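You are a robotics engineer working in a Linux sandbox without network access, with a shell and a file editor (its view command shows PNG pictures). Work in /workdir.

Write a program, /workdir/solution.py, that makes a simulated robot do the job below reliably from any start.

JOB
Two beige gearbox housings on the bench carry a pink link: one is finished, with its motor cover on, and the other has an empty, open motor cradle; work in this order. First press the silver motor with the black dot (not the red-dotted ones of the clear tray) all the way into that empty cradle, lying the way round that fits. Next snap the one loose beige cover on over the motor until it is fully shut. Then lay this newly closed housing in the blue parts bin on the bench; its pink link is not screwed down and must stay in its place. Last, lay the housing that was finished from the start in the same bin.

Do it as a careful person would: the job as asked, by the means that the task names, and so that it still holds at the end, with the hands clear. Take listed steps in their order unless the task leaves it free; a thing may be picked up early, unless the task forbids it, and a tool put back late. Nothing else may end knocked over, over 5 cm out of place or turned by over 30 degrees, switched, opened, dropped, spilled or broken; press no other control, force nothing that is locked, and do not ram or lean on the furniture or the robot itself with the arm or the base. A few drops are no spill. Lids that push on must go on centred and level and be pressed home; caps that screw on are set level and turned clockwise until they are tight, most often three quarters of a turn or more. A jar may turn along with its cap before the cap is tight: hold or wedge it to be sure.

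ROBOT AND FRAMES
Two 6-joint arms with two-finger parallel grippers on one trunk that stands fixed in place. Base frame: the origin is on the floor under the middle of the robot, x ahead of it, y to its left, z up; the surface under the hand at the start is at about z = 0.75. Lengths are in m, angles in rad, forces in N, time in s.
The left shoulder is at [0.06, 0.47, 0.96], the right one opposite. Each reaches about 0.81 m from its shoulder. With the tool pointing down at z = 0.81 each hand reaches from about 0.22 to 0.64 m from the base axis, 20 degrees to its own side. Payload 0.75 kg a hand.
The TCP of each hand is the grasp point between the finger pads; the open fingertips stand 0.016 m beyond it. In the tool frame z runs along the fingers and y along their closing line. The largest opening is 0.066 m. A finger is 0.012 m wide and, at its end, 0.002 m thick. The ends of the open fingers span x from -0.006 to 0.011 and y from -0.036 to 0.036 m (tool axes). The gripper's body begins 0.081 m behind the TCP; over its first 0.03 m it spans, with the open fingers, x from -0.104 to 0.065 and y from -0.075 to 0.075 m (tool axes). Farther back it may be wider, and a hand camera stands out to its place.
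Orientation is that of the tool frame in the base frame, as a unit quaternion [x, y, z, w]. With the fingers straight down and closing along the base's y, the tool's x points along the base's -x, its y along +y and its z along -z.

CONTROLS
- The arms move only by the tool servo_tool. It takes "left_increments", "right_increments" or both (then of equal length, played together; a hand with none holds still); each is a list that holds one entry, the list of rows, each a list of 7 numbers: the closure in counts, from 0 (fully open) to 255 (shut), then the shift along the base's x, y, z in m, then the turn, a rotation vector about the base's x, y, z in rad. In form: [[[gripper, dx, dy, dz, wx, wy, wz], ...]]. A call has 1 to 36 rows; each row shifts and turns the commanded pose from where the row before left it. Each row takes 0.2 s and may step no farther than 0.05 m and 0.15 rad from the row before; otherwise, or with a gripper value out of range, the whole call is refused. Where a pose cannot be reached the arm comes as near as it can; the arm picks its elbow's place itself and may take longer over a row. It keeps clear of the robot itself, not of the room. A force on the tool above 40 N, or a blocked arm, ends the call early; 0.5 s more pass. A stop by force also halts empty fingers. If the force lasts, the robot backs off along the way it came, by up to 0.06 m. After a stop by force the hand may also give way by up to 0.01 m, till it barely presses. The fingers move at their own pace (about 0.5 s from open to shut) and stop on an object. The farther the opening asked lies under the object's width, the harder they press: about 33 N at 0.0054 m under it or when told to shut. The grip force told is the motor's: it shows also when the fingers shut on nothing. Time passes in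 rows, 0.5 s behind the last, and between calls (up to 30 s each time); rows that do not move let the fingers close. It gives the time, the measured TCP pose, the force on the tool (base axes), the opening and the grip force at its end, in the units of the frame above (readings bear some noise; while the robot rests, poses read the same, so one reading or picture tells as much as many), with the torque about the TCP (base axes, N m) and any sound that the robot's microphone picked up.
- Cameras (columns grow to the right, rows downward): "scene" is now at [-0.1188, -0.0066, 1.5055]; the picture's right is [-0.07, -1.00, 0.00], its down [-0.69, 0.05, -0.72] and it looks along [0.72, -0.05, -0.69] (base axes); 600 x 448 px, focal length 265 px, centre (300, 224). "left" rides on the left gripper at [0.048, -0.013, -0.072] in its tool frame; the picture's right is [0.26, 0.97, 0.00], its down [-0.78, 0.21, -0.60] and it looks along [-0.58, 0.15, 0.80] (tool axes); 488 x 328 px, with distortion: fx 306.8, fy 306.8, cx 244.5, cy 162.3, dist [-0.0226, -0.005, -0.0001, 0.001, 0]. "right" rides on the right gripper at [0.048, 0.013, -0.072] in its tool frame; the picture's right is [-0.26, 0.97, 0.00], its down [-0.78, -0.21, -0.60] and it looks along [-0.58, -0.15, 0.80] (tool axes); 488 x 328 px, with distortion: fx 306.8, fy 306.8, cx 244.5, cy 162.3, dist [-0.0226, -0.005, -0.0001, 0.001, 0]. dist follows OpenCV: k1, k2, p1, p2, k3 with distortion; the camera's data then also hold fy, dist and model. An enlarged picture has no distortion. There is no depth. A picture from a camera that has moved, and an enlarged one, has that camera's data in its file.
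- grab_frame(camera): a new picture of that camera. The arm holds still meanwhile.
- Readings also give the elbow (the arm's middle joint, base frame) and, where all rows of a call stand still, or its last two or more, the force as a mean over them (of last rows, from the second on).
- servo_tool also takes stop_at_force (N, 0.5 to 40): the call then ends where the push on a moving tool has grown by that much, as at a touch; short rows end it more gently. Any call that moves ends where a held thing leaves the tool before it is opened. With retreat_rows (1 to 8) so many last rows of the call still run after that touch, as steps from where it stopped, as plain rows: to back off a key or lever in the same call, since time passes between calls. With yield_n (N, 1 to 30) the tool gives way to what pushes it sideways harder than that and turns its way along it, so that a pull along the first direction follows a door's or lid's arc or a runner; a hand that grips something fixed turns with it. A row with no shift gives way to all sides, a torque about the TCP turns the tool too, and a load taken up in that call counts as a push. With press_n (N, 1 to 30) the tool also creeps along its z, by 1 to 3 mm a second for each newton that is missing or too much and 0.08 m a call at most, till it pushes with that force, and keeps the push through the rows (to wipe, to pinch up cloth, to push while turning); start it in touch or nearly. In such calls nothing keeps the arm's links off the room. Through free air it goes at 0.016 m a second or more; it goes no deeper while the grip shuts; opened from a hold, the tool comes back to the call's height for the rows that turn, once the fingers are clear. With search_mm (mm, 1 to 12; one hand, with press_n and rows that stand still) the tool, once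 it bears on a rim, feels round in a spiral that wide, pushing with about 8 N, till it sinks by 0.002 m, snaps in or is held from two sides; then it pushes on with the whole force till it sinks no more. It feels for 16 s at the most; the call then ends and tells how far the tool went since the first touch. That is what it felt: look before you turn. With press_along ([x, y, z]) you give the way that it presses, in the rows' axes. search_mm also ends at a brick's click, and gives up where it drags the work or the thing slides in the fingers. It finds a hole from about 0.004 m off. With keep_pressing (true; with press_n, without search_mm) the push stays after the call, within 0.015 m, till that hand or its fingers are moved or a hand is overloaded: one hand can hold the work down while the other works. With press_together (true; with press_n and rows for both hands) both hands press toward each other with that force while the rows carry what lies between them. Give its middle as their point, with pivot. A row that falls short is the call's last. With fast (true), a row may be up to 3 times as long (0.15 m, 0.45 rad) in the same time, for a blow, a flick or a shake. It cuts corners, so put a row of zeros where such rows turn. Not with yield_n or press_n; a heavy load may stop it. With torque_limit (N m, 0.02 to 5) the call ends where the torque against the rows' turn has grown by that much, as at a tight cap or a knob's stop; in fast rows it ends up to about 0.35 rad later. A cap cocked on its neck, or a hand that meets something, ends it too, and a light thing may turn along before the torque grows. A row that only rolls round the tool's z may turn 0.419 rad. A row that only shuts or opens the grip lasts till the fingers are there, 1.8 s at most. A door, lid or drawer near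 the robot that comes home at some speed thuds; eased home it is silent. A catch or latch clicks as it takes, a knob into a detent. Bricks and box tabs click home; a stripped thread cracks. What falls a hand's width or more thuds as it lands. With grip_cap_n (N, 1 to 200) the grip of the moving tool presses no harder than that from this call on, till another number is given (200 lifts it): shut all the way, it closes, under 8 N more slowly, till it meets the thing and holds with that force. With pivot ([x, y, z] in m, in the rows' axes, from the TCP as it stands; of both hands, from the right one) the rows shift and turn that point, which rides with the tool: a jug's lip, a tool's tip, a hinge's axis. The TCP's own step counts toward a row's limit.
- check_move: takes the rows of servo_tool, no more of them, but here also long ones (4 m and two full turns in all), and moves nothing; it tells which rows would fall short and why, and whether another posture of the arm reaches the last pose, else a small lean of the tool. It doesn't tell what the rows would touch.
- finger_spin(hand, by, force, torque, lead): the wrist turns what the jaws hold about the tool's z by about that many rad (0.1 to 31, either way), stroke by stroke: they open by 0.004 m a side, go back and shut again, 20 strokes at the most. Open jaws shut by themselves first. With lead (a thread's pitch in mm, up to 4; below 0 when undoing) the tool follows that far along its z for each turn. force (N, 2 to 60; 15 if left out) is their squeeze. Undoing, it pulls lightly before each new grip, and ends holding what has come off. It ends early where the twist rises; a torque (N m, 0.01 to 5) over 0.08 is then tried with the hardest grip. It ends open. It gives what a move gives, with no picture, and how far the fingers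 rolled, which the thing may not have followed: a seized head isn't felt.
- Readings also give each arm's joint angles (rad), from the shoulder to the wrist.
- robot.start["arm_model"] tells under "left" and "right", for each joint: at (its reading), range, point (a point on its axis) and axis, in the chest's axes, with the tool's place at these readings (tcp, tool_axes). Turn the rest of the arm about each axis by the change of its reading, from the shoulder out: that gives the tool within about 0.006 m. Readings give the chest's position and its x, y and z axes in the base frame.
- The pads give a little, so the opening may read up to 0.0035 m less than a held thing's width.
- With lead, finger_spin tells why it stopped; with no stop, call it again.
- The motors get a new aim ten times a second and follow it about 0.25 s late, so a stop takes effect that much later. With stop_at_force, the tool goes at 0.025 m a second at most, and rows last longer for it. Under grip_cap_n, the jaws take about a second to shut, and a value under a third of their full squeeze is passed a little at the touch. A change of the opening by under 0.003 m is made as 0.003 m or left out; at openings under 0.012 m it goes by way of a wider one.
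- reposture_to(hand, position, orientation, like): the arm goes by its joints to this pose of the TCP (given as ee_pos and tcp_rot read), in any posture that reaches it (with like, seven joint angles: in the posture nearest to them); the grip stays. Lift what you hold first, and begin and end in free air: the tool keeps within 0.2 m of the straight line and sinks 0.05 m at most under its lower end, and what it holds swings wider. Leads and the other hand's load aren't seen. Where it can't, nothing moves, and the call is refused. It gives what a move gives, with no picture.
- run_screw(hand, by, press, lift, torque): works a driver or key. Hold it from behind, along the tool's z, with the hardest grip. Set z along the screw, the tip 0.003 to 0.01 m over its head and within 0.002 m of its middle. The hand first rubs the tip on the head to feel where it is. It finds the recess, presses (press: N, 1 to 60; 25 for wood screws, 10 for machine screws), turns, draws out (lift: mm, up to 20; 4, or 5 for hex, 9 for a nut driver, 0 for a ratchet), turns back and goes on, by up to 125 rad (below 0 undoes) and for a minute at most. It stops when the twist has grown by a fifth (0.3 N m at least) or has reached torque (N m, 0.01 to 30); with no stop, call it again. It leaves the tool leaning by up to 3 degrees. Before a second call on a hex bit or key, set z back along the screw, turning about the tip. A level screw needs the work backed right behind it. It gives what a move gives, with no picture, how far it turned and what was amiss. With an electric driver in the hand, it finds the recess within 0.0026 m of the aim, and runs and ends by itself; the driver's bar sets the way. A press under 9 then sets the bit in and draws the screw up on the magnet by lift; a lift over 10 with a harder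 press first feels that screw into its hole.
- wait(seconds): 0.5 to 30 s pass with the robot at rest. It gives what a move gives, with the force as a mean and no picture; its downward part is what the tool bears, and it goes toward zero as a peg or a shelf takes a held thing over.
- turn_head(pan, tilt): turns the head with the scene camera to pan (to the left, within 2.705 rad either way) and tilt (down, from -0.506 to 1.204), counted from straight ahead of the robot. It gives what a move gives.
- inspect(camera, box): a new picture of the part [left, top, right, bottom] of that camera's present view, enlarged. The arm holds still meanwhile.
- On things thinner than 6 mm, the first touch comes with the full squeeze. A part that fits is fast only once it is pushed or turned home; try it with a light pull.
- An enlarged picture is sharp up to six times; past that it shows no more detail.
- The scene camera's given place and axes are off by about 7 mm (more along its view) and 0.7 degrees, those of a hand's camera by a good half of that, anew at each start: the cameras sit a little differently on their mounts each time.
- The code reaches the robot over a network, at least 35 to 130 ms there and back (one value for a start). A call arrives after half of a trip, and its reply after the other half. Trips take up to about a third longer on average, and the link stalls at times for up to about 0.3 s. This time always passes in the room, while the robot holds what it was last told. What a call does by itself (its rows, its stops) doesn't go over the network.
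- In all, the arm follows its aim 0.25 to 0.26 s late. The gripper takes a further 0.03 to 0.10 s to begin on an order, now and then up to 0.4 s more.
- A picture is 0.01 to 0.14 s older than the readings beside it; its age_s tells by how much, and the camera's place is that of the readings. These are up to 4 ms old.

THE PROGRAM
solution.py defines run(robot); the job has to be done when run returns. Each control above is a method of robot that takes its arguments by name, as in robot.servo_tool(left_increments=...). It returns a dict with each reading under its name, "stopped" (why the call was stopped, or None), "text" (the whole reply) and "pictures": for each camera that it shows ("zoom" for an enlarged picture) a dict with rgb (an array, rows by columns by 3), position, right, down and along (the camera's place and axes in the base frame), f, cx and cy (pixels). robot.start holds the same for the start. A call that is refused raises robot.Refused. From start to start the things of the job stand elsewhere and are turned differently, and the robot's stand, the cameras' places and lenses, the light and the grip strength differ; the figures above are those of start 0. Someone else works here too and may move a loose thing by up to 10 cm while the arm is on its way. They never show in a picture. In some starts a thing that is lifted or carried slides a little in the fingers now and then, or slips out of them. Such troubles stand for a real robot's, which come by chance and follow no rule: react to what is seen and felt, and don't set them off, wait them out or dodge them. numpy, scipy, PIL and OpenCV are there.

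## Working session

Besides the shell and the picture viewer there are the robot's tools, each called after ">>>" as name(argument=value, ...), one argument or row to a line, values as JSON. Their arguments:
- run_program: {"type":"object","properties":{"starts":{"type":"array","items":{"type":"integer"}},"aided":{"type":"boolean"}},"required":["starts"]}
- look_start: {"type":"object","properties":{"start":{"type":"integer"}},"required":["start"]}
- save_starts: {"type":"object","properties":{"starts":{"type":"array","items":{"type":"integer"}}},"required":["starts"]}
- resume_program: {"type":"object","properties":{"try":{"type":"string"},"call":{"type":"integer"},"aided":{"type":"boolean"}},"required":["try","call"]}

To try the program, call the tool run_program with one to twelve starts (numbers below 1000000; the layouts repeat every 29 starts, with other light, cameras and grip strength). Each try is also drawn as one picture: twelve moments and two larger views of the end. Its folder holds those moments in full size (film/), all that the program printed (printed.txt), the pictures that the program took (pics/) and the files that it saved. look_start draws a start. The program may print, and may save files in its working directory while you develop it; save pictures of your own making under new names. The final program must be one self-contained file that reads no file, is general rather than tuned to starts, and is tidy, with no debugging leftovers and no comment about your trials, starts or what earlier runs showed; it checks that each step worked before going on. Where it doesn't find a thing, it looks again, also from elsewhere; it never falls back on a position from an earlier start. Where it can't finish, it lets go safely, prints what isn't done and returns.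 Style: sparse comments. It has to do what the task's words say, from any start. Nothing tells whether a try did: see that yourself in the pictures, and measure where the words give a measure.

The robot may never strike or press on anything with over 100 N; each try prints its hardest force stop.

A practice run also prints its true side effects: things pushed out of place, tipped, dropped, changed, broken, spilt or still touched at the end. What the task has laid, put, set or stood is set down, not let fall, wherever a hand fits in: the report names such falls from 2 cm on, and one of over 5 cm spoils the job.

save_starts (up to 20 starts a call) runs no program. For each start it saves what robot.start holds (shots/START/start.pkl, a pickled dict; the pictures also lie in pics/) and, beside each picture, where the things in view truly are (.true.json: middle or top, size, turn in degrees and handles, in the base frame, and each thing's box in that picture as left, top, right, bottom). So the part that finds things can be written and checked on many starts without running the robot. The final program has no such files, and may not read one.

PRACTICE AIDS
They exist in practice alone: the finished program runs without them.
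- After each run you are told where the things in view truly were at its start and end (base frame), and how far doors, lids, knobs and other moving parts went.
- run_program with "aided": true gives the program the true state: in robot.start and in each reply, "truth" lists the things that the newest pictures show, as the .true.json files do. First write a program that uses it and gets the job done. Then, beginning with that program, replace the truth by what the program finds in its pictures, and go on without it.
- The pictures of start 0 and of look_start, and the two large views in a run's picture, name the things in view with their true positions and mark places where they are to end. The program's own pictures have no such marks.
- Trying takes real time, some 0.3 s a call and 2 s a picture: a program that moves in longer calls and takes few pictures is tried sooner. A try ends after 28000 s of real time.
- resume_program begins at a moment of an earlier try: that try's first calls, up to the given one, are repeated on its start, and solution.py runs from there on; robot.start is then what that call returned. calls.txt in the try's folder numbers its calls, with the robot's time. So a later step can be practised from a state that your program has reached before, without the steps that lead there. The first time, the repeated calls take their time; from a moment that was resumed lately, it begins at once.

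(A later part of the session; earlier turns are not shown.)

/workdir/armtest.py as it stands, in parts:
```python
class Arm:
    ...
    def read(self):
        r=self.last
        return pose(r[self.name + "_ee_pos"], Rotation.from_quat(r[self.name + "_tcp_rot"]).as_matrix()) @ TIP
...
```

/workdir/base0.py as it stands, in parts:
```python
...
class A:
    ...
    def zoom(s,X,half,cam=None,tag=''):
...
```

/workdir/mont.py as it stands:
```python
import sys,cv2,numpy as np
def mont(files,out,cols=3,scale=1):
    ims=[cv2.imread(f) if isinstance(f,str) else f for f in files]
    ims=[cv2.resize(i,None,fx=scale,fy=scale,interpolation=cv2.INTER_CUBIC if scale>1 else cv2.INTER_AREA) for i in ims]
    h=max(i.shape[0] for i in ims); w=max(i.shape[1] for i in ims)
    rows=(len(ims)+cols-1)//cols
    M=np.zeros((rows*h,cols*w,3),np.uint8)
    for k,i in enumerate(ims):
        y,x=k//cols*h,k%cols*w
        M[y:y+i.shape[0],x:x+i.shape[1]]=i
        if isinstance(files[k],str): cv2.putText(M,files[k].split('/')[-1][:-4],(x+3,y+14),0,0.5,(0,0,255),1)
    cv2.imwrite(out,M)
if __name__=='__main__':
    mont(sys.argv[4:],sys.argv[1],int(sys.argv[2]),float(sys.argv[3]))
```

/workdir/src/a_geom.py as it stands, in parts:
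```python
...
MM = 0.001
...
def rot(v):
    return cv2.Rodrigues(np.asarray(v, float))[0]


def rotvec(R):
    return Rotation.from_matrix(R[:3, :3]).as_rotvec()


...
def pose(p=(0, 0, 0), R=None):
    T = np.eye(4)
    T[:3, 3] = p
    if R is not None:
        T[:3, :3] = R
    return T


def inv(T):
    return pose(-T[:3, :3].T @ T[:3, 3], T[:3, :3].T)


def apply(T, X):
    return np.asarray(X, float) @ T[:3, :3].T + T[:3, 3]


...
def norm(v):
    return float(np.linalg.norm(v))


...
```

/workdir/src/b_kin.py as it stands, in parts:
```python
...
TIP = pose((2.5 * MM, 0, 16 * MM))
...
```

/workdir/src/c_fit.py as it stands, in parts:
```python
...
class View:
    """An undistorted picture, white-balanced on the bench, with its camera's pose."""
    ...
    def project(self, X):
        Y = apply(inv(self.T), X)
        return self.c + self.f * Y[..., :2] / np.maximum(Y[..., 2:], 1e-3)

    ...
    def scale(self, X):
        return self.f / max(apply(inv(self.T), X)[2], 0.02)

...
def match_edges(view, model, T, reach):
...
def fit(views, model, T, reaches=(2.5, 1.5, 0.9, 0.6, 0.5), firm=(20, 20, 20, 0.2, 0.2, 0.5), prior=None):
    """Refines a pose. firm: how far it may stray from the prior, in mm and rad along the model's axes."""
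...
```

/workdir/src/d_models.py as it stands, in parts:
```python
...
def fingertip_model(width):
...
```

>>> run_program(
  starts=[0,1,2,3,4,6,9,10,17,22,24,25],
  aided=true,
)

```text
start 0: the program crashed; ended at 9 s after 5 calls; force stops 0; side effects: none; picture: runs/010_start0/film.png
truly, at the start (base frame, m): black-dotted motor middle [0.434, -0.024, 0.757], turned -151.0 degrees; motor cradle of the housing with a loose link top [0.306, -0.169, 0.752], turned 120.0 degrees; housing with a loose link middle [0.33, -0.137, 0.761], turned 120.0 degrees; pin bin top [0.619, 0.084, 0.754], turned -8.0 degrees; closed motor housing middle [0.34, 0.121, 0.761], turned 122.0 degrees; motor cover middle [0.306, 0.096, 0.767], turned 122.0 degrees; motor cover middle [0.47, 0.1, 0.756], turned 90.0 degrees; bare housing middle [0.611, 0.246, 0.761], turned 81.0 degrees; pin bin middle [0.619, 0.084, 0.787], turned -8.0 degrees; reject dish middle [0.59, -0.165, 0.762], turned 90.0 degrees; screw tray middle [0.665, 0.375, 0.758], turned 93.0 degrees; marker pen middle [0.66, -0.17, 0.759], turned 102.0 degrees
truly, at the end (base frame, m): black-dotted motor middle [0.434, -0.024, 0.757], turned -151.0 degrees; motor cradle of the housing with a loose link top [0.306, -0.169, 0.752], turned 120.0 degrees; housing with a loose link middle [0.33, -0.137, 0.761], turned 120.0 degrees; pin bin top [0.619, 0.084, 0.754], turned -8.0 degrees; closed motor housing middle [0.34, 0.121, 0.761], turned 122.0 degrees; bare housing middle [0.609, 0.497, 0.761], turned 94.0 degrees; bare housing middle [0.614, 0.565, 0.761], turned 87.0 degrees; parts scale middle [0.645, -0.37, 0.759], turned 90.0 degrees; steel pin middle [0.65, 0.405, 0.755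], turned -100.0 degrees; motor cover middle [0.306, 0.096, 0.767], turned 122.0 degrees; ink pad middle [0.625, -0.625, 0.758], turned 90.0 degrees; screw tray middle [0.665, 0.375, 0.758], turned 93.0 degrees; bare housing middle [0.611, 0.246, 0.761], turned 81.0 degrees; rubber stamp middle [0.7, -0.52, 0.789], turned -180.0 degrees; steel pin middle [0.69, 0.395, 0.755], turned 100.0 degrees; motor cover middle [0.47, 0.1, 0.756], turned 90.0 degrees
right [-2.312758    1.51753426 -2.80427588] [-0.04771504  0.04236079  0.03797083]
left [ 2.76238664  1.43306073 -4.1008052 ] [-0.0399333  -0.01297935 -0.06198582]
Traceback (most recent call last):
  File "solution.py", line 648, in run
    pic=r['pictures']['scene']; v=View(pic); out['pics']['whole']=pic
        ~~~~~~~~~~~~~^^^^^^^^^
KeyError: 'scene'

start 1: the program crashed; ended at 10 s after 5 calls; force stops 0; side effects: none; picture: runs/010_start1/film.png
truly, at the start (base frame, m): black-dotted motor middle [0.249, -0.078, 0.757], turned 157.0 degrees; motor cradle of the housing with a loose link top [0.349, -0.103, 0.752], turned 1.0 degrees; housing with a loose link middle [0.366, -0.139, 0.761], turned 1.0 degrees; pin bin top [0.52, -0.01, 0.754], turned 90.0 degrees; closed motor housing middle [0.316, 0.22, 0.761], turned -80.0 degrees; motor cover middle [0.37, 0.1, 0.756], turned 90.0 degrees; crank link middle [0.335, 0.209, 0.767], turned -80.0 degrees; washer-head screw middle [0.332, 0.219, 0.766], turned -80.0 degrees; motor cover middle [0.357, 0.23, 0.767], turned -80.0 degrees; toy motor middle [0.349, 0.241, 0.759], turned -80.0 degrees; pin bin middle [0.52, -0.01, 0.787], turned 90.0 degrees; bare housing middle [0.511, 0.246, 0.761], turned 81.0 degrees; crank link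 middle [0.379, -0.122, 0.767], turned 1.0 degrees; reject dish middle [0.49, -0.165, 0.762], turned 90.0 degrees; marker pen middle [0.56, -0.17, 0.759], turned 102.0 degrees; screw tray middle [0.565, 0.375, 0.758], turned 93.0 degrees
truly, at the end (base frame, m): black-dotted motor middle [0.249, -0.078, 0.757], turned 157.0 degrees; motor cradle of the housing with a loose link top [0.349, -0.103, 0.752], turned 1.0 degrees; housing with a loose link middle [0.366, -0.139, 0.761], turned 1.0 degrees; pin bin top [0.52, -0.01, 0.754], turned 90.0 degrees; closed motor housing middle [0.316, 0.22, 0.761], turned -80.0 degrees; bare housing middle [0.509, 0.497, 0.761], turned 94.0 degrees; toy motor middle [0.349, 0.241, 0.759], turned -80.0 degrees; bare housing middle [0.514, 0.565, 0.761], turned 87.0 degrees; motor cover middle [0.357, 0.23, 0.767], turned -80.0 degrees; steel pin middle [0.535, 0.42, 0.755], turned 95.0 degrees; washer-head screw middle [0.332, 0.219, 0.766], turned -80.0 degrees; washer-head screw middle [0.534, 0.377, 0.756], turned 148.0 degrees; parts scale middle [0.545, -0.37, 0.759], turned 90.0 degrees; steel pin middle [0.55, 0.405, 0.755], turned -100.0 degrees; crank link middle [0.335, 0.209, 0.767], turned -80.0 degrees; washer-head screw middle [0.535, 0.341, 0.756], turned -58.0 degrees
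right [ 1.71825939  2.70017777 -2.6709055 ] [0.01011585 0.03346329 0.09302509]
left [-2.68239748 -0.42543758  2.15546698] [-0.04355305 -0.0241508  -0.12248264]
Traceback (most recent call last):
  File "solution.py", line 648, in run
    pic=r['pictures']['scene']; v=View(pic); out['pics']['whole']=pic
        ~~~~~~~~~~~~~^^^^^^^^^
KeyError: 'scene'

start 2: the program crashed; ended at 10 s after 5 calls; force stops 0; side effects: none; picture: runs/010_start2/film.png
truly, at the start (base frame, m): black-dotted motor middle [0.374, 0.051, 0.757], turned -110.0 degrees; motor cradle of the housing with a loose link top [0.269, -0.161, 0.752], turned 163.0 degrees; housing with a loose link middle [0.264, -0.122, 0.761], turned 163.0 degrees; pin bin top [0.57, 0.089, 0.754], turned -87.0 degrees; closed motor housing middle [0.258, 0.227, 0.761], turned -110.0 degrees; motor cover middle [0.298, 0.216, 0.767], turned -110.0 degrees; toy motor middle [0.297, 0.23, 0.759], turned -110.0 degrees; crank link middle [0.246, -0.134, 0.767], turned 163.0 degrees; motor cover middle [0.42, 0.15, 0.756], turned 90.0 degrees; pin bin middle [0.57, 0.089, 0.787], turned -87.0 degrees; bare housing middle [0.561, 0.296, 0.761], turned 81.0 degrees; reject dish middle [0.54, -0.115, 0.762], turned 90.0 degrees
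truly, at the end (base frame, m): black-dotted motor middle [0.374, 0.051, 0.757], turned -110.0 degrees; motor cradle of the housing with a loose link top [0.269, -0.161, 0.752], turned 163.0 degrees; housing with a loose link middle [0.264, -0.122, 0.761], turned 163.0 degrees; pin bin top [0.57, 0.089, 0.754], turned -87.0 degrees; closed motor housing middle [0.258, 0.227, 0.761], turned -110.0 degrees; toy motor middle [0.297, 0.23, 0.759], turned -110.0 degrees; motor cover middle [0.298, 0.216, 0.767], turned -110.0 degrees; bare housing middle [0.559, 0.547, 0.761], turned 94.0 degrees; washer-head screw middle [0.584, 0.427, 0.756], turned 148.0 degrees; bare housing middle [0.564, 0.615, 0.761], turned 87.0 degrees; ink pad middle [0.575, -0.575, 0.758], turned 90.0 degrees; bare housing middle [0.561, 0.296, 0.761], turned 81.0 degrees; screw tray middle [0.615, 0.425, 0.758], turned 93.0 degrees; parts scale middle [0.595, -0.32, 0.759], turned 90.0 degrees; crank link middle [0.246, -0.134, 0.767], turned 163.0 degrees; motor cover middle [0.42, 0.15, 0.756], turned 90.0 degrees
right [-2.95195017  0.28614559  3.49198859] [-0.02050053  0.01735237  0.22021189]
left [ 0.72913638  1.82166473 -4.42952098] [ 0.00685582  0.03832266 -0.3684597 ]
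Traceback (most recent call last):
  File "solution.py", line 648, in run
    pic=r['pictures']['scene']; v=View(pic); out['pics']['whole']=pic
        ~~~~~~~~~~~~~^^^^^^^^^
KeyError: 'scene'

start 3: the program crashed; ended at 10 s after 5 calls; force stops 0; side effects: none; picture: runs/010_start3/film.png
truly, at the start (base frame, m): black-dotted motor middle [0.428, -0.084, 0.757], turned -148.0 degrees; motor cradle of the housing with a loose link top [0.339, -0.127, 0.752], turned -11.0 degrees; housing with a loose link middle [0.348, -0.165, 0.761], turned -11.0 degrees; pin bin top [0.57, -0.06, 0.754], turned 90.0 degrees; closed motor housing middle [0.292, 0.073, 0.761], turned 27.0 degrees; motor cover middle [0.27, 0.109, 0.767], turned 27.0 degrees; washer-head screw middle [0.288, 0.089, 0.766], turned 27.0 degrees; crank link middle [0.296, 0.094, 0.767], turned 27.0 degrees; toy motor middle [0.261, 0.098, 0.759], turned 27.0 degrees; crank link middle [0.364, -0.152, 0.767], turned -11.0 degrees; motor cover middle [0.42, 0.05, 0.756], turned 90.0 degrees; reject dish middle [0.54, -0.215, 0.762], turned 90.0 degrees; pin bin middle [0.57, -0.06, 0.787], turned 90.0 degrees; bare housing middle [0.561, 0.196, 0.761], turned 81.0 degrees; marker pen middle [0.61, -0.22, 0.759], turned 102.0 degrees
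truly, at the end (base frame, m): black-dotted motor middle [0.428, -0.084, 0.757], turned -148.0 degrees; motor cradle of the housing with a loose link top [0.339, -0.127, 0.752], turned -11.0 degrees; housing with a loose link middle [0.348, -0.165, 0.761], turned -11.0 degrees; pin bin top [0.57, -0.06, 0.754], turned 90.0 degrees; closed motor housing middle [0.292, 0.073, 0.761], turned 27.0 degrees; bare housing middle [0.559, 0.448, 0.761], turned 94.0 degrees; bare housing middle [0.564, 0.515, 0.761], turned 87.0 degrees; parts scale middle [0.595, -0.42, 0.759], turned 90.0 degrees; steel pin middle [0.585, 0.37, 0.755], turned 95.0 degrees; crank link middle [0.364, -0.152, 0.767], turned -11.0 degrees; steel pin middle [0.6, 0.355, 0.755], turned -100.0 degrees; screw tray middle [0.615, 0.325, 0.758], turned 93.0 degrees; reject dish middle [0.54, -0.215, 0.762], turned 90.0 degrees; motor cover middle [0.27, 0.109, 0.767], turned 27.0 degrees; rubber stamp middle [0.65, -0.57, 0.789], turned -180.0 degrees; ink pad middle [0.576, -0.675, 0.758], turned 90.0 degrees
truly, parts that move: parts scale tare button slides from 0 (shut) to 2 (open) mm: -0 at the start, -0 to -0 on the way, -0 at the end
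right [  6.08811249  -1.77562711 -11.25766261] [-0.0024462  -0.01197556  0.23339541]
left [ 5.74219978  0.93390918 -0.83438944] [ 0.05645586 -0.03508831 -0.1968238 ]
Traceback (most recent call last):
  File "solution.py", line 648, in run
    pic=r['pictures']['scene']; v=View(pic); out['pics']['whole']=pic
        ~~~~~~~~~~~~~^^^^^^^^^
KeyError: 'scene'

start 4: the program crashed; ended at 23 s after 12 calls; force stops 0; side effects: none; picture: runs/010_start4/film.png
truly, at the start (base frame, m): black-dotted motor middle [0.357, 0.087, 0.757], turned 142.0 degrees; motor cradle of the housing with a loose link top [0.336, -0.123, 0.752], turned 116.0 degrees; housing with a loose link middle [0.362, -0.093, 0.761], turned 116.0 degrees; pin bin top [0.575, 0.035, 0.754], turned 11.0 degrees; closed motor housing middle [0.391, 0.292, 0.761], turned 76.0 degrees; crank link middle [0.341, -0.088, 0.767], turned 116.0 degrees; motor cover middle [0.42, 0.1, 0.756], turned 90.0 degrees; motor cover middle [0.35, 0.299, 0.767], turned 76.0 degrees; toy motor middle [0.352, 0.285, 0.759], turned 76.0 degrees; washer-head screw middle [0.376, 0.299, 0.766], turned 76.0 degrees; crank link middle [0.378, 0.309, 0.767], turned 76.0 degrees; reject dish middle [0.54, -0.165, 0.762], turned 90.0 degrees; pin bin middle [0.575, 0.035, 0.787], turned 11.0 degrees; marker pen middle [0.61, -0.17, 0.759], turned 102.0 degrees; bare housing middle [0.561, 0.246, 0.761], turned 81.0 degrees
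truly, at the end (base frame, m): black-dotted motor middle [0.357, 0.087, 0.757], turned 142.0 degrees; motor cradle of the housing with a loose link top [0.336, -0.123, 0.752], turned 116.0 degrees; housing with a loose link middle [0.362, -0.093, 0.761], turned 116.0 degrees; pin bin top [0.575, 0.035, 0.754], turned 11.0 degrees; closed motor housing middle [0.391, 0.292, 0.761], turned 76.0 degrees; motor cover middle [0.35, 0.299, 0.767], turned 76.0 degrees; crank link middle [0.378, 0.309, 0.767], turned 76.0 degrees; washer-head screw middle [0.376, 0.299, 0.766], turned 76.0 degrees; toy motor middle [0.352, 0.285, 0.759], turned 76.0 degrees; bare housing middle [0.559, 0.498, 0.761], turned 94.0 degrees; bare housing middle [0.564, 0.565, 0.761], turned 87.0 degrees; parts scale middle [0.595, -0.37, 0.759], turned 90.0 degrees; screw tray middle [0.615, 0.375, 0.758], turned 93.0 degrees; ink pad middle [0.575, -0.625, 0.758], turned 90.0 degrees; bare housing middle [0.561, 0.246, 0.761], turned 81.0 degrees; rubber stamp middle [0.65, -0.52, 0.789], turned -180.0 degrees
right [ 1.94032809 -4.17533496 -2.65729895] [-0.03130067  0.03672018 -0.01052155]
the left camera does not show the fingertips clearly
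left [0. 0. 0.] [0. 0. 0.]
Traceback (most recent call last):
  File "solution.py", line 648, in run
    pic=r['pictures']['scene']; v=View(pic); out['pics']['whole']=pic
        ~~~~~~~~~~~~~^^^^^^^^^
KeyError: 'scene'

start 6: the program crashed; ended at 10 s after 5 calls; force stops 0; side effects: none; picture: runs/010_start6/film.png
truly, at the start (base frame, m): black-dotted motor middle [0.231, -0.066, 0.757], turned -134.0 degrees; motor cradle of the housing with a loose link top [0.279, -0.215, 0.752], turned -19.0 degrees; housing with a loose link middle [0.282, -0.254, 0.761], turned -19.0 degrees; pin bin top [0.542, 0.018, 0.754], turned 178.0 degrees; closed motor housing middle [0.342, 0.238, 0.761], turned 96.0 degrees; motor cover middle [0.37, 0.05, 0.756], turned 90.0 degrees; motor cover middle [0.301, 0.231, 0.767], turned 96.0 degrees; washer-head screw middle [0.326, 0.239, 0.766], turned 96.0 degrees; toy motor middle [0.307, 0.218, 0.759], turned 96.0 degrees; crank link middle [0.324, 0.249, 0.767], turned 96.0 degrees; pin bin middle [0.542, 0.018, 0.787], turned 178.0 degrees; bare housing middle [0.511, 0.196, 0.761], turned 81.0 degrees; reject dish middle [0.49, -0.215, 0.762], turned 90.0 degrees; marker pen middle [0.56, -0.22, 0.759], turned 102.0 degrees; parts scale middle [0.545, -0.42, 0.759], turned 90.0 degrees; screw tray middle [0.565, 0.325, 0.758], turned 93.0 degrees
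truly, at the end (base frame, m): black-dotted motor middle [0.231, -0.066, 0.757], turned -134.0 degrees; motor cradle of the housing with a loose link top [0.279, -0.215, 0.752], turned -19.0 degrees; housing with a loose link middle [0.282, -0.254, 0.761], turned -19.0 degrees; pin bin top [0.542, 0.018, 0.754], turned 178.0 degrees; closed motor housing middle [0.342, 0.238, 0.761], turned 96.0 degrees; crank link middle [0.324, 0.249, 0.767], turned 96.0 degrees; bare housing middle [0.509, 0.448, 0.761], turned 94.0 degrees; bare housing middle [0.514, 0.515, 0.761], turned 87.0 degrees; washer-head screw middle [0.326, 0.239, 0.766], turned 96.0 degrees; motor cover middle [0.301, 0.231, 0.767], turned 96.0 degrees; parts scale middle [0.545, -0.42, 0.759], turned 90.0 degrees; toy motor middle [0.307, 0.218, 0.759], turned 96.0 degrees; steel pin middle [0.535, 0.37, 0.755], turned 95.0 degrees; washer-head screw middle [0.534, 0.327, 0.756], turned 148.0 degrees; steel pin middle [0.55, 0.355, 0.755], turned -100.0 degrees; steel pin middle [0.575, 0.365, 0.755], turned 130.0 degrees
right [1.23757936 0.54045446 3.7411978 ] [0.04428132 0.03678511 0.11539069]
left [ 1.08717209 -0.46798377  0.43017187] [ 0.05457907 -0.01326274 -0.16876045]
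Traceback (most recent call last):
  File "solution.py", line 648, in run
    pic=r['pictures']['scene']; v=View(pic); out['pics']['whole']=pic
        ~~~~~~~~~~~~~^^^^^^^^^
KeyError: 'scene'

start 9: the program crashed; ended at 10 s after 5 calls; force stops 0; side effects: none; picture: runs/010_start9/film.png
truly, at the start (base frame, m): black-dotted motor middle [0.449, 0.001, 0.757], turned 86.0 degrees; motor cradle of the housing with a loose link top [0.282, -0.059, 0.752], turned -160.0 degrees; housing with a loose link middle [0.255, -0.031, 0.761], turned -160.0 degrees; pin bin top [0.572, 0.073, 0.754], turned 174.0 degrees; closed motor housing middle [0.409, 0.352, 0.761], turned 136.0 degrees; motor cover middle [0.382, 0.321, 0.767], turned 136.0 degrees; toy motor middle [0.396, 0.316, 0.759], turned 136.0 degrees; washer-head screw middle [0.396, 0.343, 0.766], turned 136.0 degrees; crank link middle [0.388, 0.35, 0.767], turned 136.0 degrees; motor cover middle [0.42, 0.15, 0.756], turned 90.0 degrees; reject dish middle [0.54, -0.115, 0.762], turned 90.0 degrees; bare housing middle [0.561, 0.296, 0.761], turned 81.0 degrees; marker pen middle [0.61, -0.12, 0.759], turned 102.0 degrees; pin bin middle [0.572, 0.073, 0.787], turned 174.0 degrees; parts scale middle [0.595, -0.32, 0.759], turned 90.0 degrees; screw tray middle [0.615, 0.425, 0.758], turned 93.0 degrees
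truly, at the end (base frame, m): black-dotted motor middle [0.449, 0.001, 0.757], turned 86.0 degrees; motor cradle of the housing with a loose link top [0.282, -0.059, 0.752], turned -160.0 degrees; housing with a loose link middle [0.255, -0.031, 0.761], turned -160.0 degrees; pin bin top [0.572, 0.073, 0.754], turned 174.0 degrees; closed motor housing middle [0.409, 0.352, 0.761], turned 136.0 degrees; crank link middle [0.388, 0.35, 0.767], turned 136.0 degrees; washer-head screw middle [0.396, 0.343, 0.766], turned 136.0 degrees; motor cover middle [0.382, 0.321, 0.767], turned 136.0 degrees; toy motor middle [0.396, 0.316, 0.759], turned 136.0 degrees; bare housing middle [0.559, 0.548, 0.761], turned 94.0 degrees; bare housing middle [0.564, 0.615, 0.761], turned 87.0 degrees; washer-head screw middle [0.601, 0.412, 0.756], turned -102.0 degrees; ink pad middle [0.575, -0.575, 0.758], turned 90.0 degrees; bare housing middle [0.561, 0.296, 0.761], turned 81.0 degrees; screw tray middle [0.615, 0.425, 0.758], turned 93.0 degrees; washer-head screw middle [0.612, 0.373, 0.756], turned -152.0 degrees
right [ 8.07845906 -3.66182949 -4.74183629] [0.0147448  0.01627655 0.1107038 ]
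left [1.46811077 5.09396452 2.13206144] [ 0.01200327  0.00359462 -0.27239966]
Traceback (most recent call last):
  File "solution.py", line 648, in run
    pic=r['pictures']['scene']; v=View(pic); out['pics']['whole']=pic
        ~~~~~~~~~~~~~^^^^^^^^^
KeyError: 'scene'

start 10: the program crashed; ended at 10 s after 5 calls; force stops 0; side effects: none; picture: runs/010_start10/film.png
truly, at the start (base frame, m): black-dotted motor middle [0.284, -0.031, 0.757], turned -57.0 degrees; motor cradle of the housing with a loose link top [0.237, -0.163, 0.752], turned 174.0 degrees; housing with a loose link middle [0.225, -0.126, 0.761], turned 174.0 degrees; pin bin top [0.52, -0.01, 0.754], turned 90.0 degrees; closed motor housing middle [0.31, 0.316, 0.761], turned -145.0 degrees; motor cover middle [0.336, 0.283, 0.767], turned -145.0 degrees; toy motor middle [0.344, 0.295, 0.759], turned -145.0 degrees; motor cover middle [0.37, 0.1, 0.756], turned 90.0 degrees; bare housing middle [0.511, 0.246, 0.761], turned 81.0 degrees; reject dish middle [0.49, -0.165, 0.762], turned 90.0 degrees; pin bin middle [0.52, -0.01, 0.787], turned 90.0 degrees; marker pen middle [0.56, -0.17, 0.759], turned 102.0 degrees; screw tray middle [0.565, 0.375, 0.758], turned 93.0 degrees; steel pin middle [0.59, 0.395, 0.755], turned 100.0 degrees; bare housing middle [0.509, 0.498, 0.761], turned 94.0 degrees; parts scale middle [0.545, -0.37, 0.759], turned 90.0 degrees
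truly, at the end (base frame, m): black-dotted motor middle [0.284, -0.031, 0.757], turned -57.0 degrees; motor cradle of the housing with a loose link top [0.237, -0.163, 0.752], turned 174.0 degrees; housing with a loose link middle [0.225, -0.126, 0.761], turned 174.0 degrees; pin bin top [0.52, -0.01, 0.754], turned 90.0 degrees; closed motor housing middle [0.31, 0.316, 0.761], turned -145.0 degrees; motor cover middle [0.336, 0.283, 0.767], turned -145.0 degrees; toy motor middle [0.344, 0.295, 0.759], turned -145.0 degrees; bare housing middle [0.509, 0.498, 0.761], turned 94.0 degrees; bare housing middle [0.514, 0.565, 0.761], turned 87.0 degrees; steel pin middle [0.535, 0.42, 0.755], turned 95.0 degrees; washer-head screw middle [0.534, 0.377, 0.756], turned 148.0 degrees; steel pin middle [0.55, 0.405, 0.755], turned -100.0 degrees; parts scale middle [0.545, -0.37, 0.759], turned 90.0 degrees; washer-head screw middle [0.551, 0.362, 0.756], turned -102.0 degrees; washer-head screw middle [0.567, 0.378, 0.756], turned -132.0 degrees; steel pin middle [0.575, 0.415, 0.755], turned 130.0 degrees
right [-0.05701287  2.35862753 -4.81818959] [0.00788561 0.00066168 0.31310703]
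left [ 1.42396591 -2.73698936 -1.25349439] [ 0.01198898 -0.02936488 -0.11954791]
Traceback (most recent call last):
  File "solution.py", line 648, in run
    pic=r['pictures']['scene']; v=View(pic); out['pics']['whole']=pic
        ~~~~~~~~~~~~~^^^^^^^^^
KeyError: 'scene'

start 17: the program crashed; ended at 10 s after 5 calls; force stops 0; side effects: none; picture: runs/010_start17/film.png
truly, at the start (base frame, m): black-dotted motor middle [0.361, 0.115, 0.757], turned -140.0 degrees; motor cradle of the housing with a loose link top [0.361, -0.206, 0.752], turned -121.0 degrees; housing with a loose link middle [0.323, -0.201, 0.761], turned -121.0 degrees; pin bin top [0.57, -0.01, 0.754], turned 90.0 degrees; closed motor housing middle [0.36, 0.301, 0.761], turned 151.0 degrees; motor cover middle [0.343, 0.264, 0.767], turned 151.0 degrees; motor cover middle [0.42, 0.1, 0.756], turned 90.0 degrees; toy motor middle [0.357, 0.262, 0.759], turned 151.0 degrees; washer-head screw middle [0.35, 0.289, 0.766], turned 151.0 degrees; crank link middle [0.34, 0.294, 0.767], turned 151.0 degrees; crank link middle [0.33, -0.221, 0.767], turned -121.0 degrees; bare housing middle [0.561, 0.246, 0.761], turned 81.0 degrees; pin bin middle [0.57, -0.01, 0.787], turned 90.0 degrees; reject dish middle [0.54, -0.165, 0.762], turned 90.0 degrees
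truly, at the end (base frame, m): black-dotted motor middle [0.361, 0.115, 0.757], turned -140.0 degrees; motor cradle of the housing with a loose link top [0.361, -0.206, 0.752], turned -121.0 degrees; housing with a loose link middle [0.323, -0.201, 0.761], turned -121.0 degrees; pin bin top [0.57, -0.01, 0.754], turned 90.0 degrees; closed motor housing middle [0.36, 0.301, 0.761], turned 151.0 degrees; crank link middle [0.34, 0.294, 0.767], turned 151.0 degrees; washer-head screw middle [0.35, 0.289, 0.766], turned 151.0 degrees; motor cover middle [0.343, 0.264, 0.767], turned 151.0 degrees; toy motor middle [0.357, 0.262, 0.759], turned 151.0 degrees; bare housing middle [0.559, 0.497, 0.761], turned 94.0 degrees; bare housing middle [0.564, 0.565, 0.761], turned 87.0 degrees; steel pin middle [0.585, 0.42, 0.755], turned 95.0 degrees; steel pin middle [0.6, 0.405, 0.755], turned -100.0 degrees; parts scale middle [0.595, -0.37, 0.759], turned 90.0 degrees; screw tray middle [0.615, 0.375, 0.758], turned 93.0 degrees; steel pin middle [0.625, 0.415, 0.755], turned 130.0 degrees
right [ 2.52638919  0.51923439 -0.21758722] [0.07326904 0.01728466 0.32269905]
left [-4.37590686 -0.45619596  1.48089775] [-5.27593258e-02 -1.63682094e-04 -1.70019270e-01]
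Traceback (most recent call last):
  File "solution.py", line 648, in run
    pic=r['pictures']['scene']; v=View(pic); out['pics']['whole']=pic
        ~~~~~~~~~~~~~^^^^^^^^^
KeyError: 'scene'

start 22: the program crashed; ended at 10 s after 5 calls; force stops 0; side effects: none; picture: runs/010_start22/film.png
truly, at the start (base frame, m): black-dotted motor middle [0.32, 0.082, 0.757], turned -92.0 degrees; motor cradle of the housing with a loose link top [0.257, -0.185, 0.752], turned -169.0 degrees; housing with a loose link middle [0.235, -0.152, 0.761], turned -169.0 degrees; pin bin top [0.52, -0.06, 0.754], turned 90.0 degrees; closed motor housing middle [0.335, 0.187, 0.761], turned -100.0 degrees; crank link middle [0.348, 0.171, 0.767], turned -100.0 degrees; motor cover middle [0.37, 0.05, 0.756], turned 90.0 degrees; washer-head screw middle [0.349, 0.181, 0.766], turned -100.0 degrees; motor cover middle [0.376, 0.182, 0.767], turned -100.0 degrees; toy motor middle [0.373, 0.196, 0.759], turned -100.0 degrees; crank link middle [0.224, -0.171, 0.767], turned -169.0 degrees; bare housing middle [0.511, 0.196, 0.761], turned 81.0 degrees; pin bin middle [0.52, -0.06, 0.787], turned 90.0 degrees; reject dish middle [0.49, -0.215, 0.762], turned 90.0 degrees; marker pen middle [0.56, -0.22, 0.759], turned 102.0 degrees; screw tray middle [0.565, 0.325, 0.758], turned 93.0 degrees
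truly, at the end (base frame, m): black-dotted motor middle [0.32, 0.082, 0.757], turned -92.0 degrees; motor cradle of the housing with a loose link top [0.257, -0.185, 0.752], turned -169.0 degrees; housing with a loose link middle [0.235, -0.152, 0.761], turned -169.0 degrees; pin bin top [0.52, -0.06, 0.754], turned 90.0 degrees; closed motor housing middle [0.335, 0.187, 0.761], turned -100.0 degrees; bare housing middle [0.509, 0.447, 0.761], turned 94.0 degrees; bare housing middle [0.514, 0.515, 0.761], turned 87.0 degrees; parts scale middle [0.545, -0.42, 0.759], turned 90.0 degrees; steel pin middle [0.535, 0.37, 0.755], turned 95.0 degrees; steel pin middle [0.55, 0.355, 0.755], turned -100.0 degrees; toy motor middle [0.373, 0.196, 0.759], turned -100.0 degrees; washer-head screw middle [0.349, 0.181, 0.766], turned -100.0 degrees; motor cover middle [0.376, 0.182, 0.767], turned -100.0 degrees; crank link middle [0.348, 0.171, 0.767], turned -100.0 degrees; screw tray middle [0.565, 0.325, 0.758], turned 93.0 degrees; rubber stamp middle [0.6, -0.57, 0.789], turned -180.0 degrees
right [ 3.64823849  1.62229416 -8.0336657 ] [ 0.02562724 -0.00471077  0.30911011]
left [ 0.24847767  0.45170576 -0.30144851] [-0.05293338 -0.053126    0.17716198]
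Traceback (most recent call last):
  File "solution.py", line 648, in run
    pic=r['pictures']['scene']; v=View(pic); out['pics']['whole']=pic
        ~~~~~~~~~~~~~^^^^^^^^^
KeyError: 'scene'

start 24: the program crashed; ended at 9 s after 5 calls; force stops 0; side effects: none; picture: runs/010_start24/film.png
truly, at the start (base frame, m): black-dotted motor middle [0.33, 0.086, 0.757], turned -75.0 degrees; motor cradle of the housing with a loose link top [0.345, -0.128, 0.752], turned 173.0 degrees; housing with a loose link middle [0.334, -0.091, 0.761], turned 173.0 degrees; pin bin top [0.52, 0.04, 0.754], turned 90.0 degrees; closed motor housing middle [0.301, 0.362, 0.761], turned -26.0 degrees; crank link middle [0.319, -0.105, 0.767], turned 173.0 degrees; crank link middle [0.32, 0.37, 0.767], turned -26.0 degrees; motor cover middle [0.317, 0.4, 0.767], turned -26.0 degrees; reject dish middle [0.49, -0.115, 0.762], turned 90.0 degrees; motor cover middle [0.37, 0.15, 0.756], turned 90.0 degrees; bare housing middle [0.511, 0.296, 0.761], turned 81.0 degrees; pin bin middle [0.52, 0.04, 0.787], turned 90.0 degrees; marker pen middle [0.56, -0.12, 0.759], turned 102.0 degrees; screw tray middle [0.565, 0.425, 0.758], turned 93.0 degrees; steel pin middle [0.55, 0.455, 0.755], turned -100.0 degrees; steel pin middle [0.575, 0.465, 0.755], turned 130.0 degrees
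truly, at the end (base frame, m): black-dotted motor middle [0.33, 0.086, 0.757], turned -75.0 degrees; motor cradle of the housing with a loose link top [0.345, -0.128, 0.752], turned 173.0 degrees; housing with a loose link middle [0.334, -0.091, 0.761], turned 173.0 degrees; pin bin top [0.52, 0.04, 0.754], turned 90.0 degrees; closed motor housing middle [0.301, 0.362, 0.761], turned -26.0 degrees; motor cover middle [0.317, 0.4, 0.767], turned -26.0 degrees; toy motor middle [0.303, 0.401, 0.759], turned -26.0 degrees; washer-head screw middle [0.311, 0.374, 0.766], turned -26.0 degrees; crank link middle [0.32, 0.37, 0.767], turned -26.0 degrees; bare housing middle [0.509, 0.547, 0.761], turned 94.0 degrees; washer-head screw middle [0.534, 0.427, 0.756], turned 148.0 degrees; washer-head screw middle [0.535, 0.391, 0.756], turned -58.0 degrees; steel pin middle [0.55, 0.455, 0.755], turned -100.0 degrees; washer-head screw middle [0.551, 0.412, 0.756], turned -102.0 degrees; bare housing middle [0.514, 0.615, 0.761], turned 87.0 degrees; washer-head screw middle [0.567, 0.428, 0.756], turned -132.0 degrees
right [-0.5079748  -2.73716422 -1.59806197] [-0.04915345  0.05224528 -0.25071023]
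left [-1.54970431  2.71573275 -1.17952176] [-0.02739736  0.01745512 -0.14541329]
Traceback (most recent call last):
  File "solution.py", line 648, in run
    pic=r['pictures']['scene']; v=View(pic); out['pics']['whole']=pic
        ~~~~~~~~~~~~~^^^^^^^^^
KeyError: 'scene'

start 25: the program crashed; ended at 10 s after 5 calls; force stops 0; side effects: none; picture: runs/010_start25/film.png
truly, at the start (base frame, m): black-dotted motor middle [0.456, -0.067, 0.757], turned -118.0 degrees; motor cradle of the housing with a loose link top [0.299, -0.116, 0.752], turned 58.0 degrees; housing with a loose link middle [0.337, -0.122, 0.761], turned 58.0 degrees; pin bin top [0.62, -0.11, 0.754], turned 90.0 degrees; closed motor housing middle [0.398, 0.065, 0.761], turned -11.0 degrees; motor cover middle [0.403, 0.107, 0.767], turned -11.0 degrees; washer-head screw middle [0.404, 0.08, 0.766], turned -11.0 degrees; toy motor middle [0.39, 0.104, 0.759], turned -11.0 degrees; crank link middle [0.414, 0.079, 0.767], turned -11.0 degrees; motor cover middle [0.47, 0.0, 0.756], turned 90.0 degrees; bare housing middle [0.611, 0.146, 0.761], turned 81.0 degrees; pin bin middle [0.62, -0.11, 0.787], turned 90.0 degrees; reject dish middle [0.59, -0.265, 0.762], turned 90.0 degrees; steel pin middle [0.635, 0.32, 0.755], turned 95.0 degrees; screw tray middle [0.665, 0.275, 0.758], turned 93.0 degrees
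truly, at the end (base frame, m): black-dotted motor middle [0.456, -0.067, 0.757], turned -118.0 degrees; motor cradle of the housing with a loose link top [0.299, -0.116, 0.752], turned 58.0 degrees; housing with a loose link middle [0.337, -0.122, 0.761], turned 58.0 degrees; pin bin top [0.62, -0.11, 0.754], turned 90.0 degrees; closed motor housing middle [0.398, 0.065, 0.761], turned -11.0 degrees; bare housing middle [0.614, 0.465, 0.761], turned 87.0 degrees; bare housing middle [0.609, 0.397, 0.761], turned 94.0 degrees; parts scale middle [0.645, -0.47, 0.759], turned 90.0 degrees; reject dish middle [0.59, -0.265, 0.762], turned 90.0 degrees; steel pin middle [0.635, 0.32, 0.755], turned 95.0 degrees; motor cover middle [0.403, 0.107, 0.767], turned -11.0 degrees; toy motor middle [0.39, 0.104, 0.759], turned -11.0 degrees; steel pin middle [0.65, 0.305, 0.755], turned -100.0 degrees; screwdriver power supply middle [0.63, 0.69, 0.78], turned 90.0 degrees; washer-head screw middle [0.404, 0.08, 0.766], turned -11.0 degrees; crank link middle [0.414, 0.079, 0.767], turned -11.0 degrees
right [ 1.30247954  1.38196509 -1.19753961] [-0.00313418  0.05763111 -0.05855053]
left [-2.42158372 -0.63153161 -4.35608276] [-0.08383232 -0.05123192  0.11408114]
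Traceback (most recent call last):
  File "solution.py", line 648, in run
    pic=r['pictures']['scene']; v=View(pic); out['pics']['whole']=pic
        ~~~~~~~~~~~~~^^^^^^^^^
KeyError: 'scene'
```

```bash
cd /workdir; ls -d --time-style=full-iso -l runs/01* runs/02*; cat runs/01*/printed.txt | grep -v "^[0-9]" | tail -48
```

```text
drwxr-xr-x 4 agent agent 4096 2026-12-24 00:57:59.249698401 +0000 runs/010_start0
drwxr-xr-x 4 agent agent 4096 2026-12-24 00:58:34.521699889 +0000 runs/010_start1
drwxr-xr-x 4 agent agent 4096 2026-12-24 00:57:23.009696873 +0000 runs/010_start10
drwxr-xr-x 4 agent agent 4096 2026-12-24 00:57:23.889696910 +0000 runs/010_start17
drwxr-xr-x 4 agent agent 4096 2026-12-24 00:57:59.089698394 +0000 runs/010_start2
drwxr-xr-x 4 agent agent 4096 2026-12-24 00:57:23.141696878 +0000 runs/010_start22
drwxr-xr-x 4 agent agent 4096 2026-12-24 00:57:59.085698394 +0000 runs/010_start24
drwxr-xr-x 4 agent agent 4096 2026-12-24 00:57:24.549696938 +0000 runs/010_start25
drwxr-xr-x 4 agent agent 4096 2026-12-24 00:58:35.925699948 +0000 runs/010_start3
drwxr-xr-x 4 agent agent 4096 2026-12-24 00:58:53.069700671 +0000 runs/010_start4
drwxr-xr-x 4 agent agent 4096 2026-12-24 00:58:35.037699911 +0000 runs/010_start6
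drwxr-xr-x 4 agent agent 4096 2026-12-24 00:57:59.769698423 +0000 runs/010_start9
    pic=r['pictures']['scene']; v=View(pic); out['pics']['whole']=pic
        ~~~~~~~~~~~~~^^^^^^^^^
KeyError: 'scene'
right [  6.08811249  -1.77562711 -11.25766261] [-0.0024462  -0.01197556  0.23339541]
left [ 5.74219978  0.93390918 -0.83438944] [ 0.05645586 -0.03508831 -0.1968238 ]
Traceback (most recent call last):
  File "solution.py", line 648, in run
    pic=r['pictures']['scene']; v=View(pic); out['pics']['whole']=pic
        ~~~~~~~~~~~~~^^^^^^^^^
KeyError: 'scene'
right [ 1.94032809 -4.17533496 -2.65729895] [-0.03130067  0.03672018 -0.01052155]
the left camera does not show the fingertips clearly
left [0. 0. 0.] [0. 0. 0.]
Traceback (most recent call last):
  File "solution.py", line 648, in run
    pic=r['pictures']['scene']; v=View(pic); out['pics']['whole']=pic
        ~~~~~~~~~~~~~^^^^^^^^^
KeyError: 'scene'
right [1.23757936 0.54045446 3.7411978 ] [0.04428132 0.03678511 0.11539069]
left [ 1.08717209 -0.46798377  0.43017187] [ 0.05457907 -0.01326274 -0.16876045]
Traceback (most recent call last):
  File "solution.py", line 648, in run
    pic=r['pictures']['scene']; v=View(pic); out['pics']['whole']=pic
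        ~~~~~~~~~~~~~^^^^^^^^^
KeyError: 'scene'
right [ 8.07845906 -3.66182949 -4.74183629] [0.0147448  0.01627655 0.1107038 ]
left [1.46811077 5.09396452 2.13206144] [ 0.01200327  0.00359462 -0.27239966]
Traceback (most recent call last):
  File "solution.py", line 648, in run
    pic=r['pictures']['scene']; v=View(pic); out['pics']['whole']=pic
        ~~~~~~~~~~~~~^^^^^^^^^
KeyError: 'scene'ls: cannot access 'runs/02*': No such file or directory
```

```bash
cd /workdir; ls runs/010_start4/pics/*zoom.png; python3 mont.py v/a.png 3 1 runs/010_start4/pics/*zoom.png runs/010_start3/pics/*zoom.png; cat runs/010_start4/pics/005_zoom.json 2>/dev/null | head -30
```

```text
runs/010_start4/pics/002_zoom.png
runs/010_start4/pics/005_zoom.png
runs/010_start4/pics/007_zoom.png
runs/010_start4/pics/010_zoom.png
runs/010_start4/pics/013_zoom.png
{"position": [0.2575, 0.496, 1.0009], "right": [0.5171, 0.8557, -0.0209], "down": [0.7048, -0.4118, 0.5776], "along": [0.4857, -0.3134, -0.816], "f": 297.5, "cx": 245.2, "cy": 161.9, "age_s": 0.021}
```

View /workdir/v/a.png

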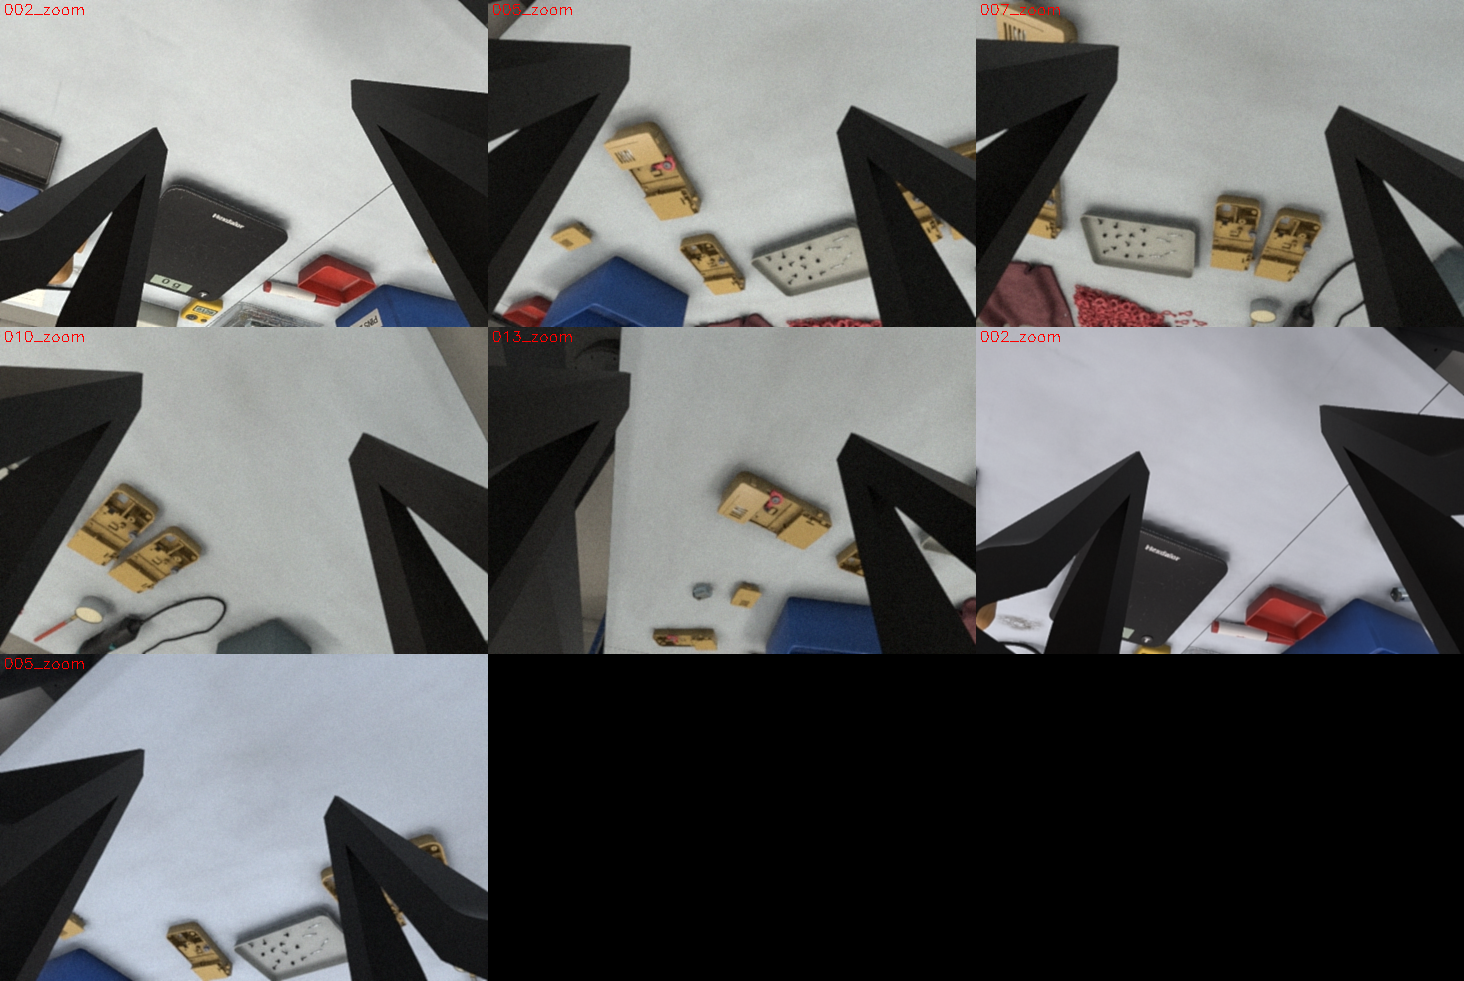

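```bash
cd /workdir; cat > dev.py <<'E'
import glob,json,pickle,time,sys
for f in sorted(glob.glob('/workdir/src/*.py')): exec(compile(open(f).read(),f,'exec'))
from mont import mont
np.set_printoptions(precision=2,suppress=True,linewidth=200)
def loadpic(f):
    p=json.load(open(f[:-4]+'.json')); p['rgb']=cv2.imread(f)[:,:,::-1].copy(); return p
exec(open('/workdir/devdraw.py').read())
E
cat > devdraw.py <<'E'
def draw(view,fits,s=1.5,reach=0.6e-3):
    im=np.clip(view.rgb[:,:,::-1]*170,0,255).astype(np.uint8)
    im=np.ascontiguousarray(im); im[view.hidden>0,2]=np.minimum(im[view.hidden>0,2].astype(int)+45,255)
    im=cv2.resize(im,None,fx=s,fy=s,interpolation=cv2.INTER_CUBIC)
    for model,T in fits:
        i,uv,n,st=match_edges(view,model,T,reach); p=view.project(apply(T,model.X[i]))
        for a,b,w in zip(p,uv,st):
            good=w>0.3 and norm(a-b)<max(0.9,0.25e-3*view.scale(apply(T,model.centre)))
            cv2.circle(im,tuple((((a+0.5)*s-0.5)*8).astype(int)),8,(0,255,0) if good else (0,0,255),-1,cv2.LINE_AA,3)
    return im
E
cat > t5.py <<'E'
exec(open('dev.py').read())
MR={'right':rot(np.radians([-25.69,-33.33,100.72])),'left':rot(np.radians([-31.2,-23.92,72.4]))}
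MT={h:inv(TIP)@pose([0.048,0.013*s,-0.072],MR[h]) for h,s in (('right',1),('left',-1))}
m=fingertip_model(0.066)
for d in sorted(glob.glob('runs/010_*')):
    for f,h in zip(sorted(glob.glob(d+'/pics/*zoom.png')),('right','left','left','left','left')):
        v=View(loadpic(f),MT[h]); t=time.time()
        fs=[fit([v],m,pose(np.array(d)*MM),(7,5,3,2,1,0.6,0.5),(10,10,10,0.01,0.01,0.01),np.eye(4)) for d in itertools.product((-6,0,6),(-4,4),(-8,0,8))]
        b=max(fs,key=lambda f:f.score)
        print(d[9:],h,round(b.score,2),sum(f.score>b.score-0.03 for f in fs),b.T[:3,3]*1000,np.degrees(rotvec(b.T)),round(time.time()-t,2))
E
python3 t5.py
```

```text
start0 right 1.0 15 [ 2.85 -2.65  2.24] [ 0.27  0.29 -0.01] 0.25
start0 left 1.0 18 [-2.19 -1.28  3.32] [-0.06  0.19 -0.03] 0.25
start1 right 0.98 18 [-3.01 -1.79  2.96] [ 0.25  0.08 -0.02] 0.24
start1 left 0.99 13 [ 2.23  0.21 -2.42] [-0.2   0.3   0.03] 0.24
start10 right 1.0 16 [ 0.47 -0.52  4.39] [ 0.36  0.26 -0.36] 0.23
start10 left 0.92 10 [-2.83  3.03  0.39] [-0.27  0.05  0.02] 0.24
start17 right 1.0 16 [-3.73 -1.74 -0.2 ] [ 0.52 -0.08 -0.3 ] 0.25
start17 left 0.96 14 [ 4.74  0.07 -2.  ] [-0.2   0.49  0.2 ] 0.25
start2 right 0.99 16 [ 3.83 -1.17 -3.72] [ 0.39  0.31 -0.21] 0.28
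start2 left 1.0 17 [-0.93 -1.13  3.89] [-0.31  0.35  0.33] 0.27
start22 right 0.99 16 [-2.87 -0.9   8.02] [ 0.43  0.14 -0.33] 0.26
start22 left 0.92 15 [-0.5   0.28  0.29] [-0.04  0.15 -0.27] 0.25
start24 right 0.99 14 [-1.29  3.49  1.67] [-0.07  0.08  0.25] 0.26
start24 left 0.95 10 [ 1.38 -2.89  0.85] [-0.08  0.19  0.1 ] 0.25
start25 right 0.99 18 [-0.87 -0.4   1.49] [0.22 0.08 0.1 ] 0.25
start25 left 1.0 15 [1.93 0.6  4.  ] [-0.01  0.38 -0.23] 0.27
start3 right 1.0 15 [-4.76  2.65  9.49] [ 0.25  0.17 -0.28] 0.24
start3 left 0.99 16 [-6.52 -0.75  0.62] [-0.41 -0.06  0.07] 0.24
start4 right 1.0 17 [-2.18  3.02  2.22] [0.12 0.18 0.03] 0.23
start4 left 0.96 8 [10.63 -0.78 -4.69] [-0.28  0.56  0.3 ] 0.24
start4 left 0.96 9 [10.63 -0.77 -4.62] [-0.29  0.56  0.35] 0.29
start4 left 0.96 8 [10.64 -0.78 -4.68] [-0.29  0.59  0.31] 0.29
start4 left 0.66 7 [10.62 -0.74 -4.66] [-0.29  0.37  0.38] 0.27
start6 right 0.95 16 [-1.85 -1.64 -3.43] [ 0.3  -0.06  0.06] 0.29
start6 left 0.95 17 [-0.98  0.58 -0.92] [-0.28 -0.03  0.06] 0.27
start9 right 1.0 15 [-7.58  2.62  4.72] [ 0.23  0.01 -0.15] 0.33
start9 left 1.0 17 [-1.03 -4.79 -2.61] [-0.3   0.15  0.18] 0.26
```

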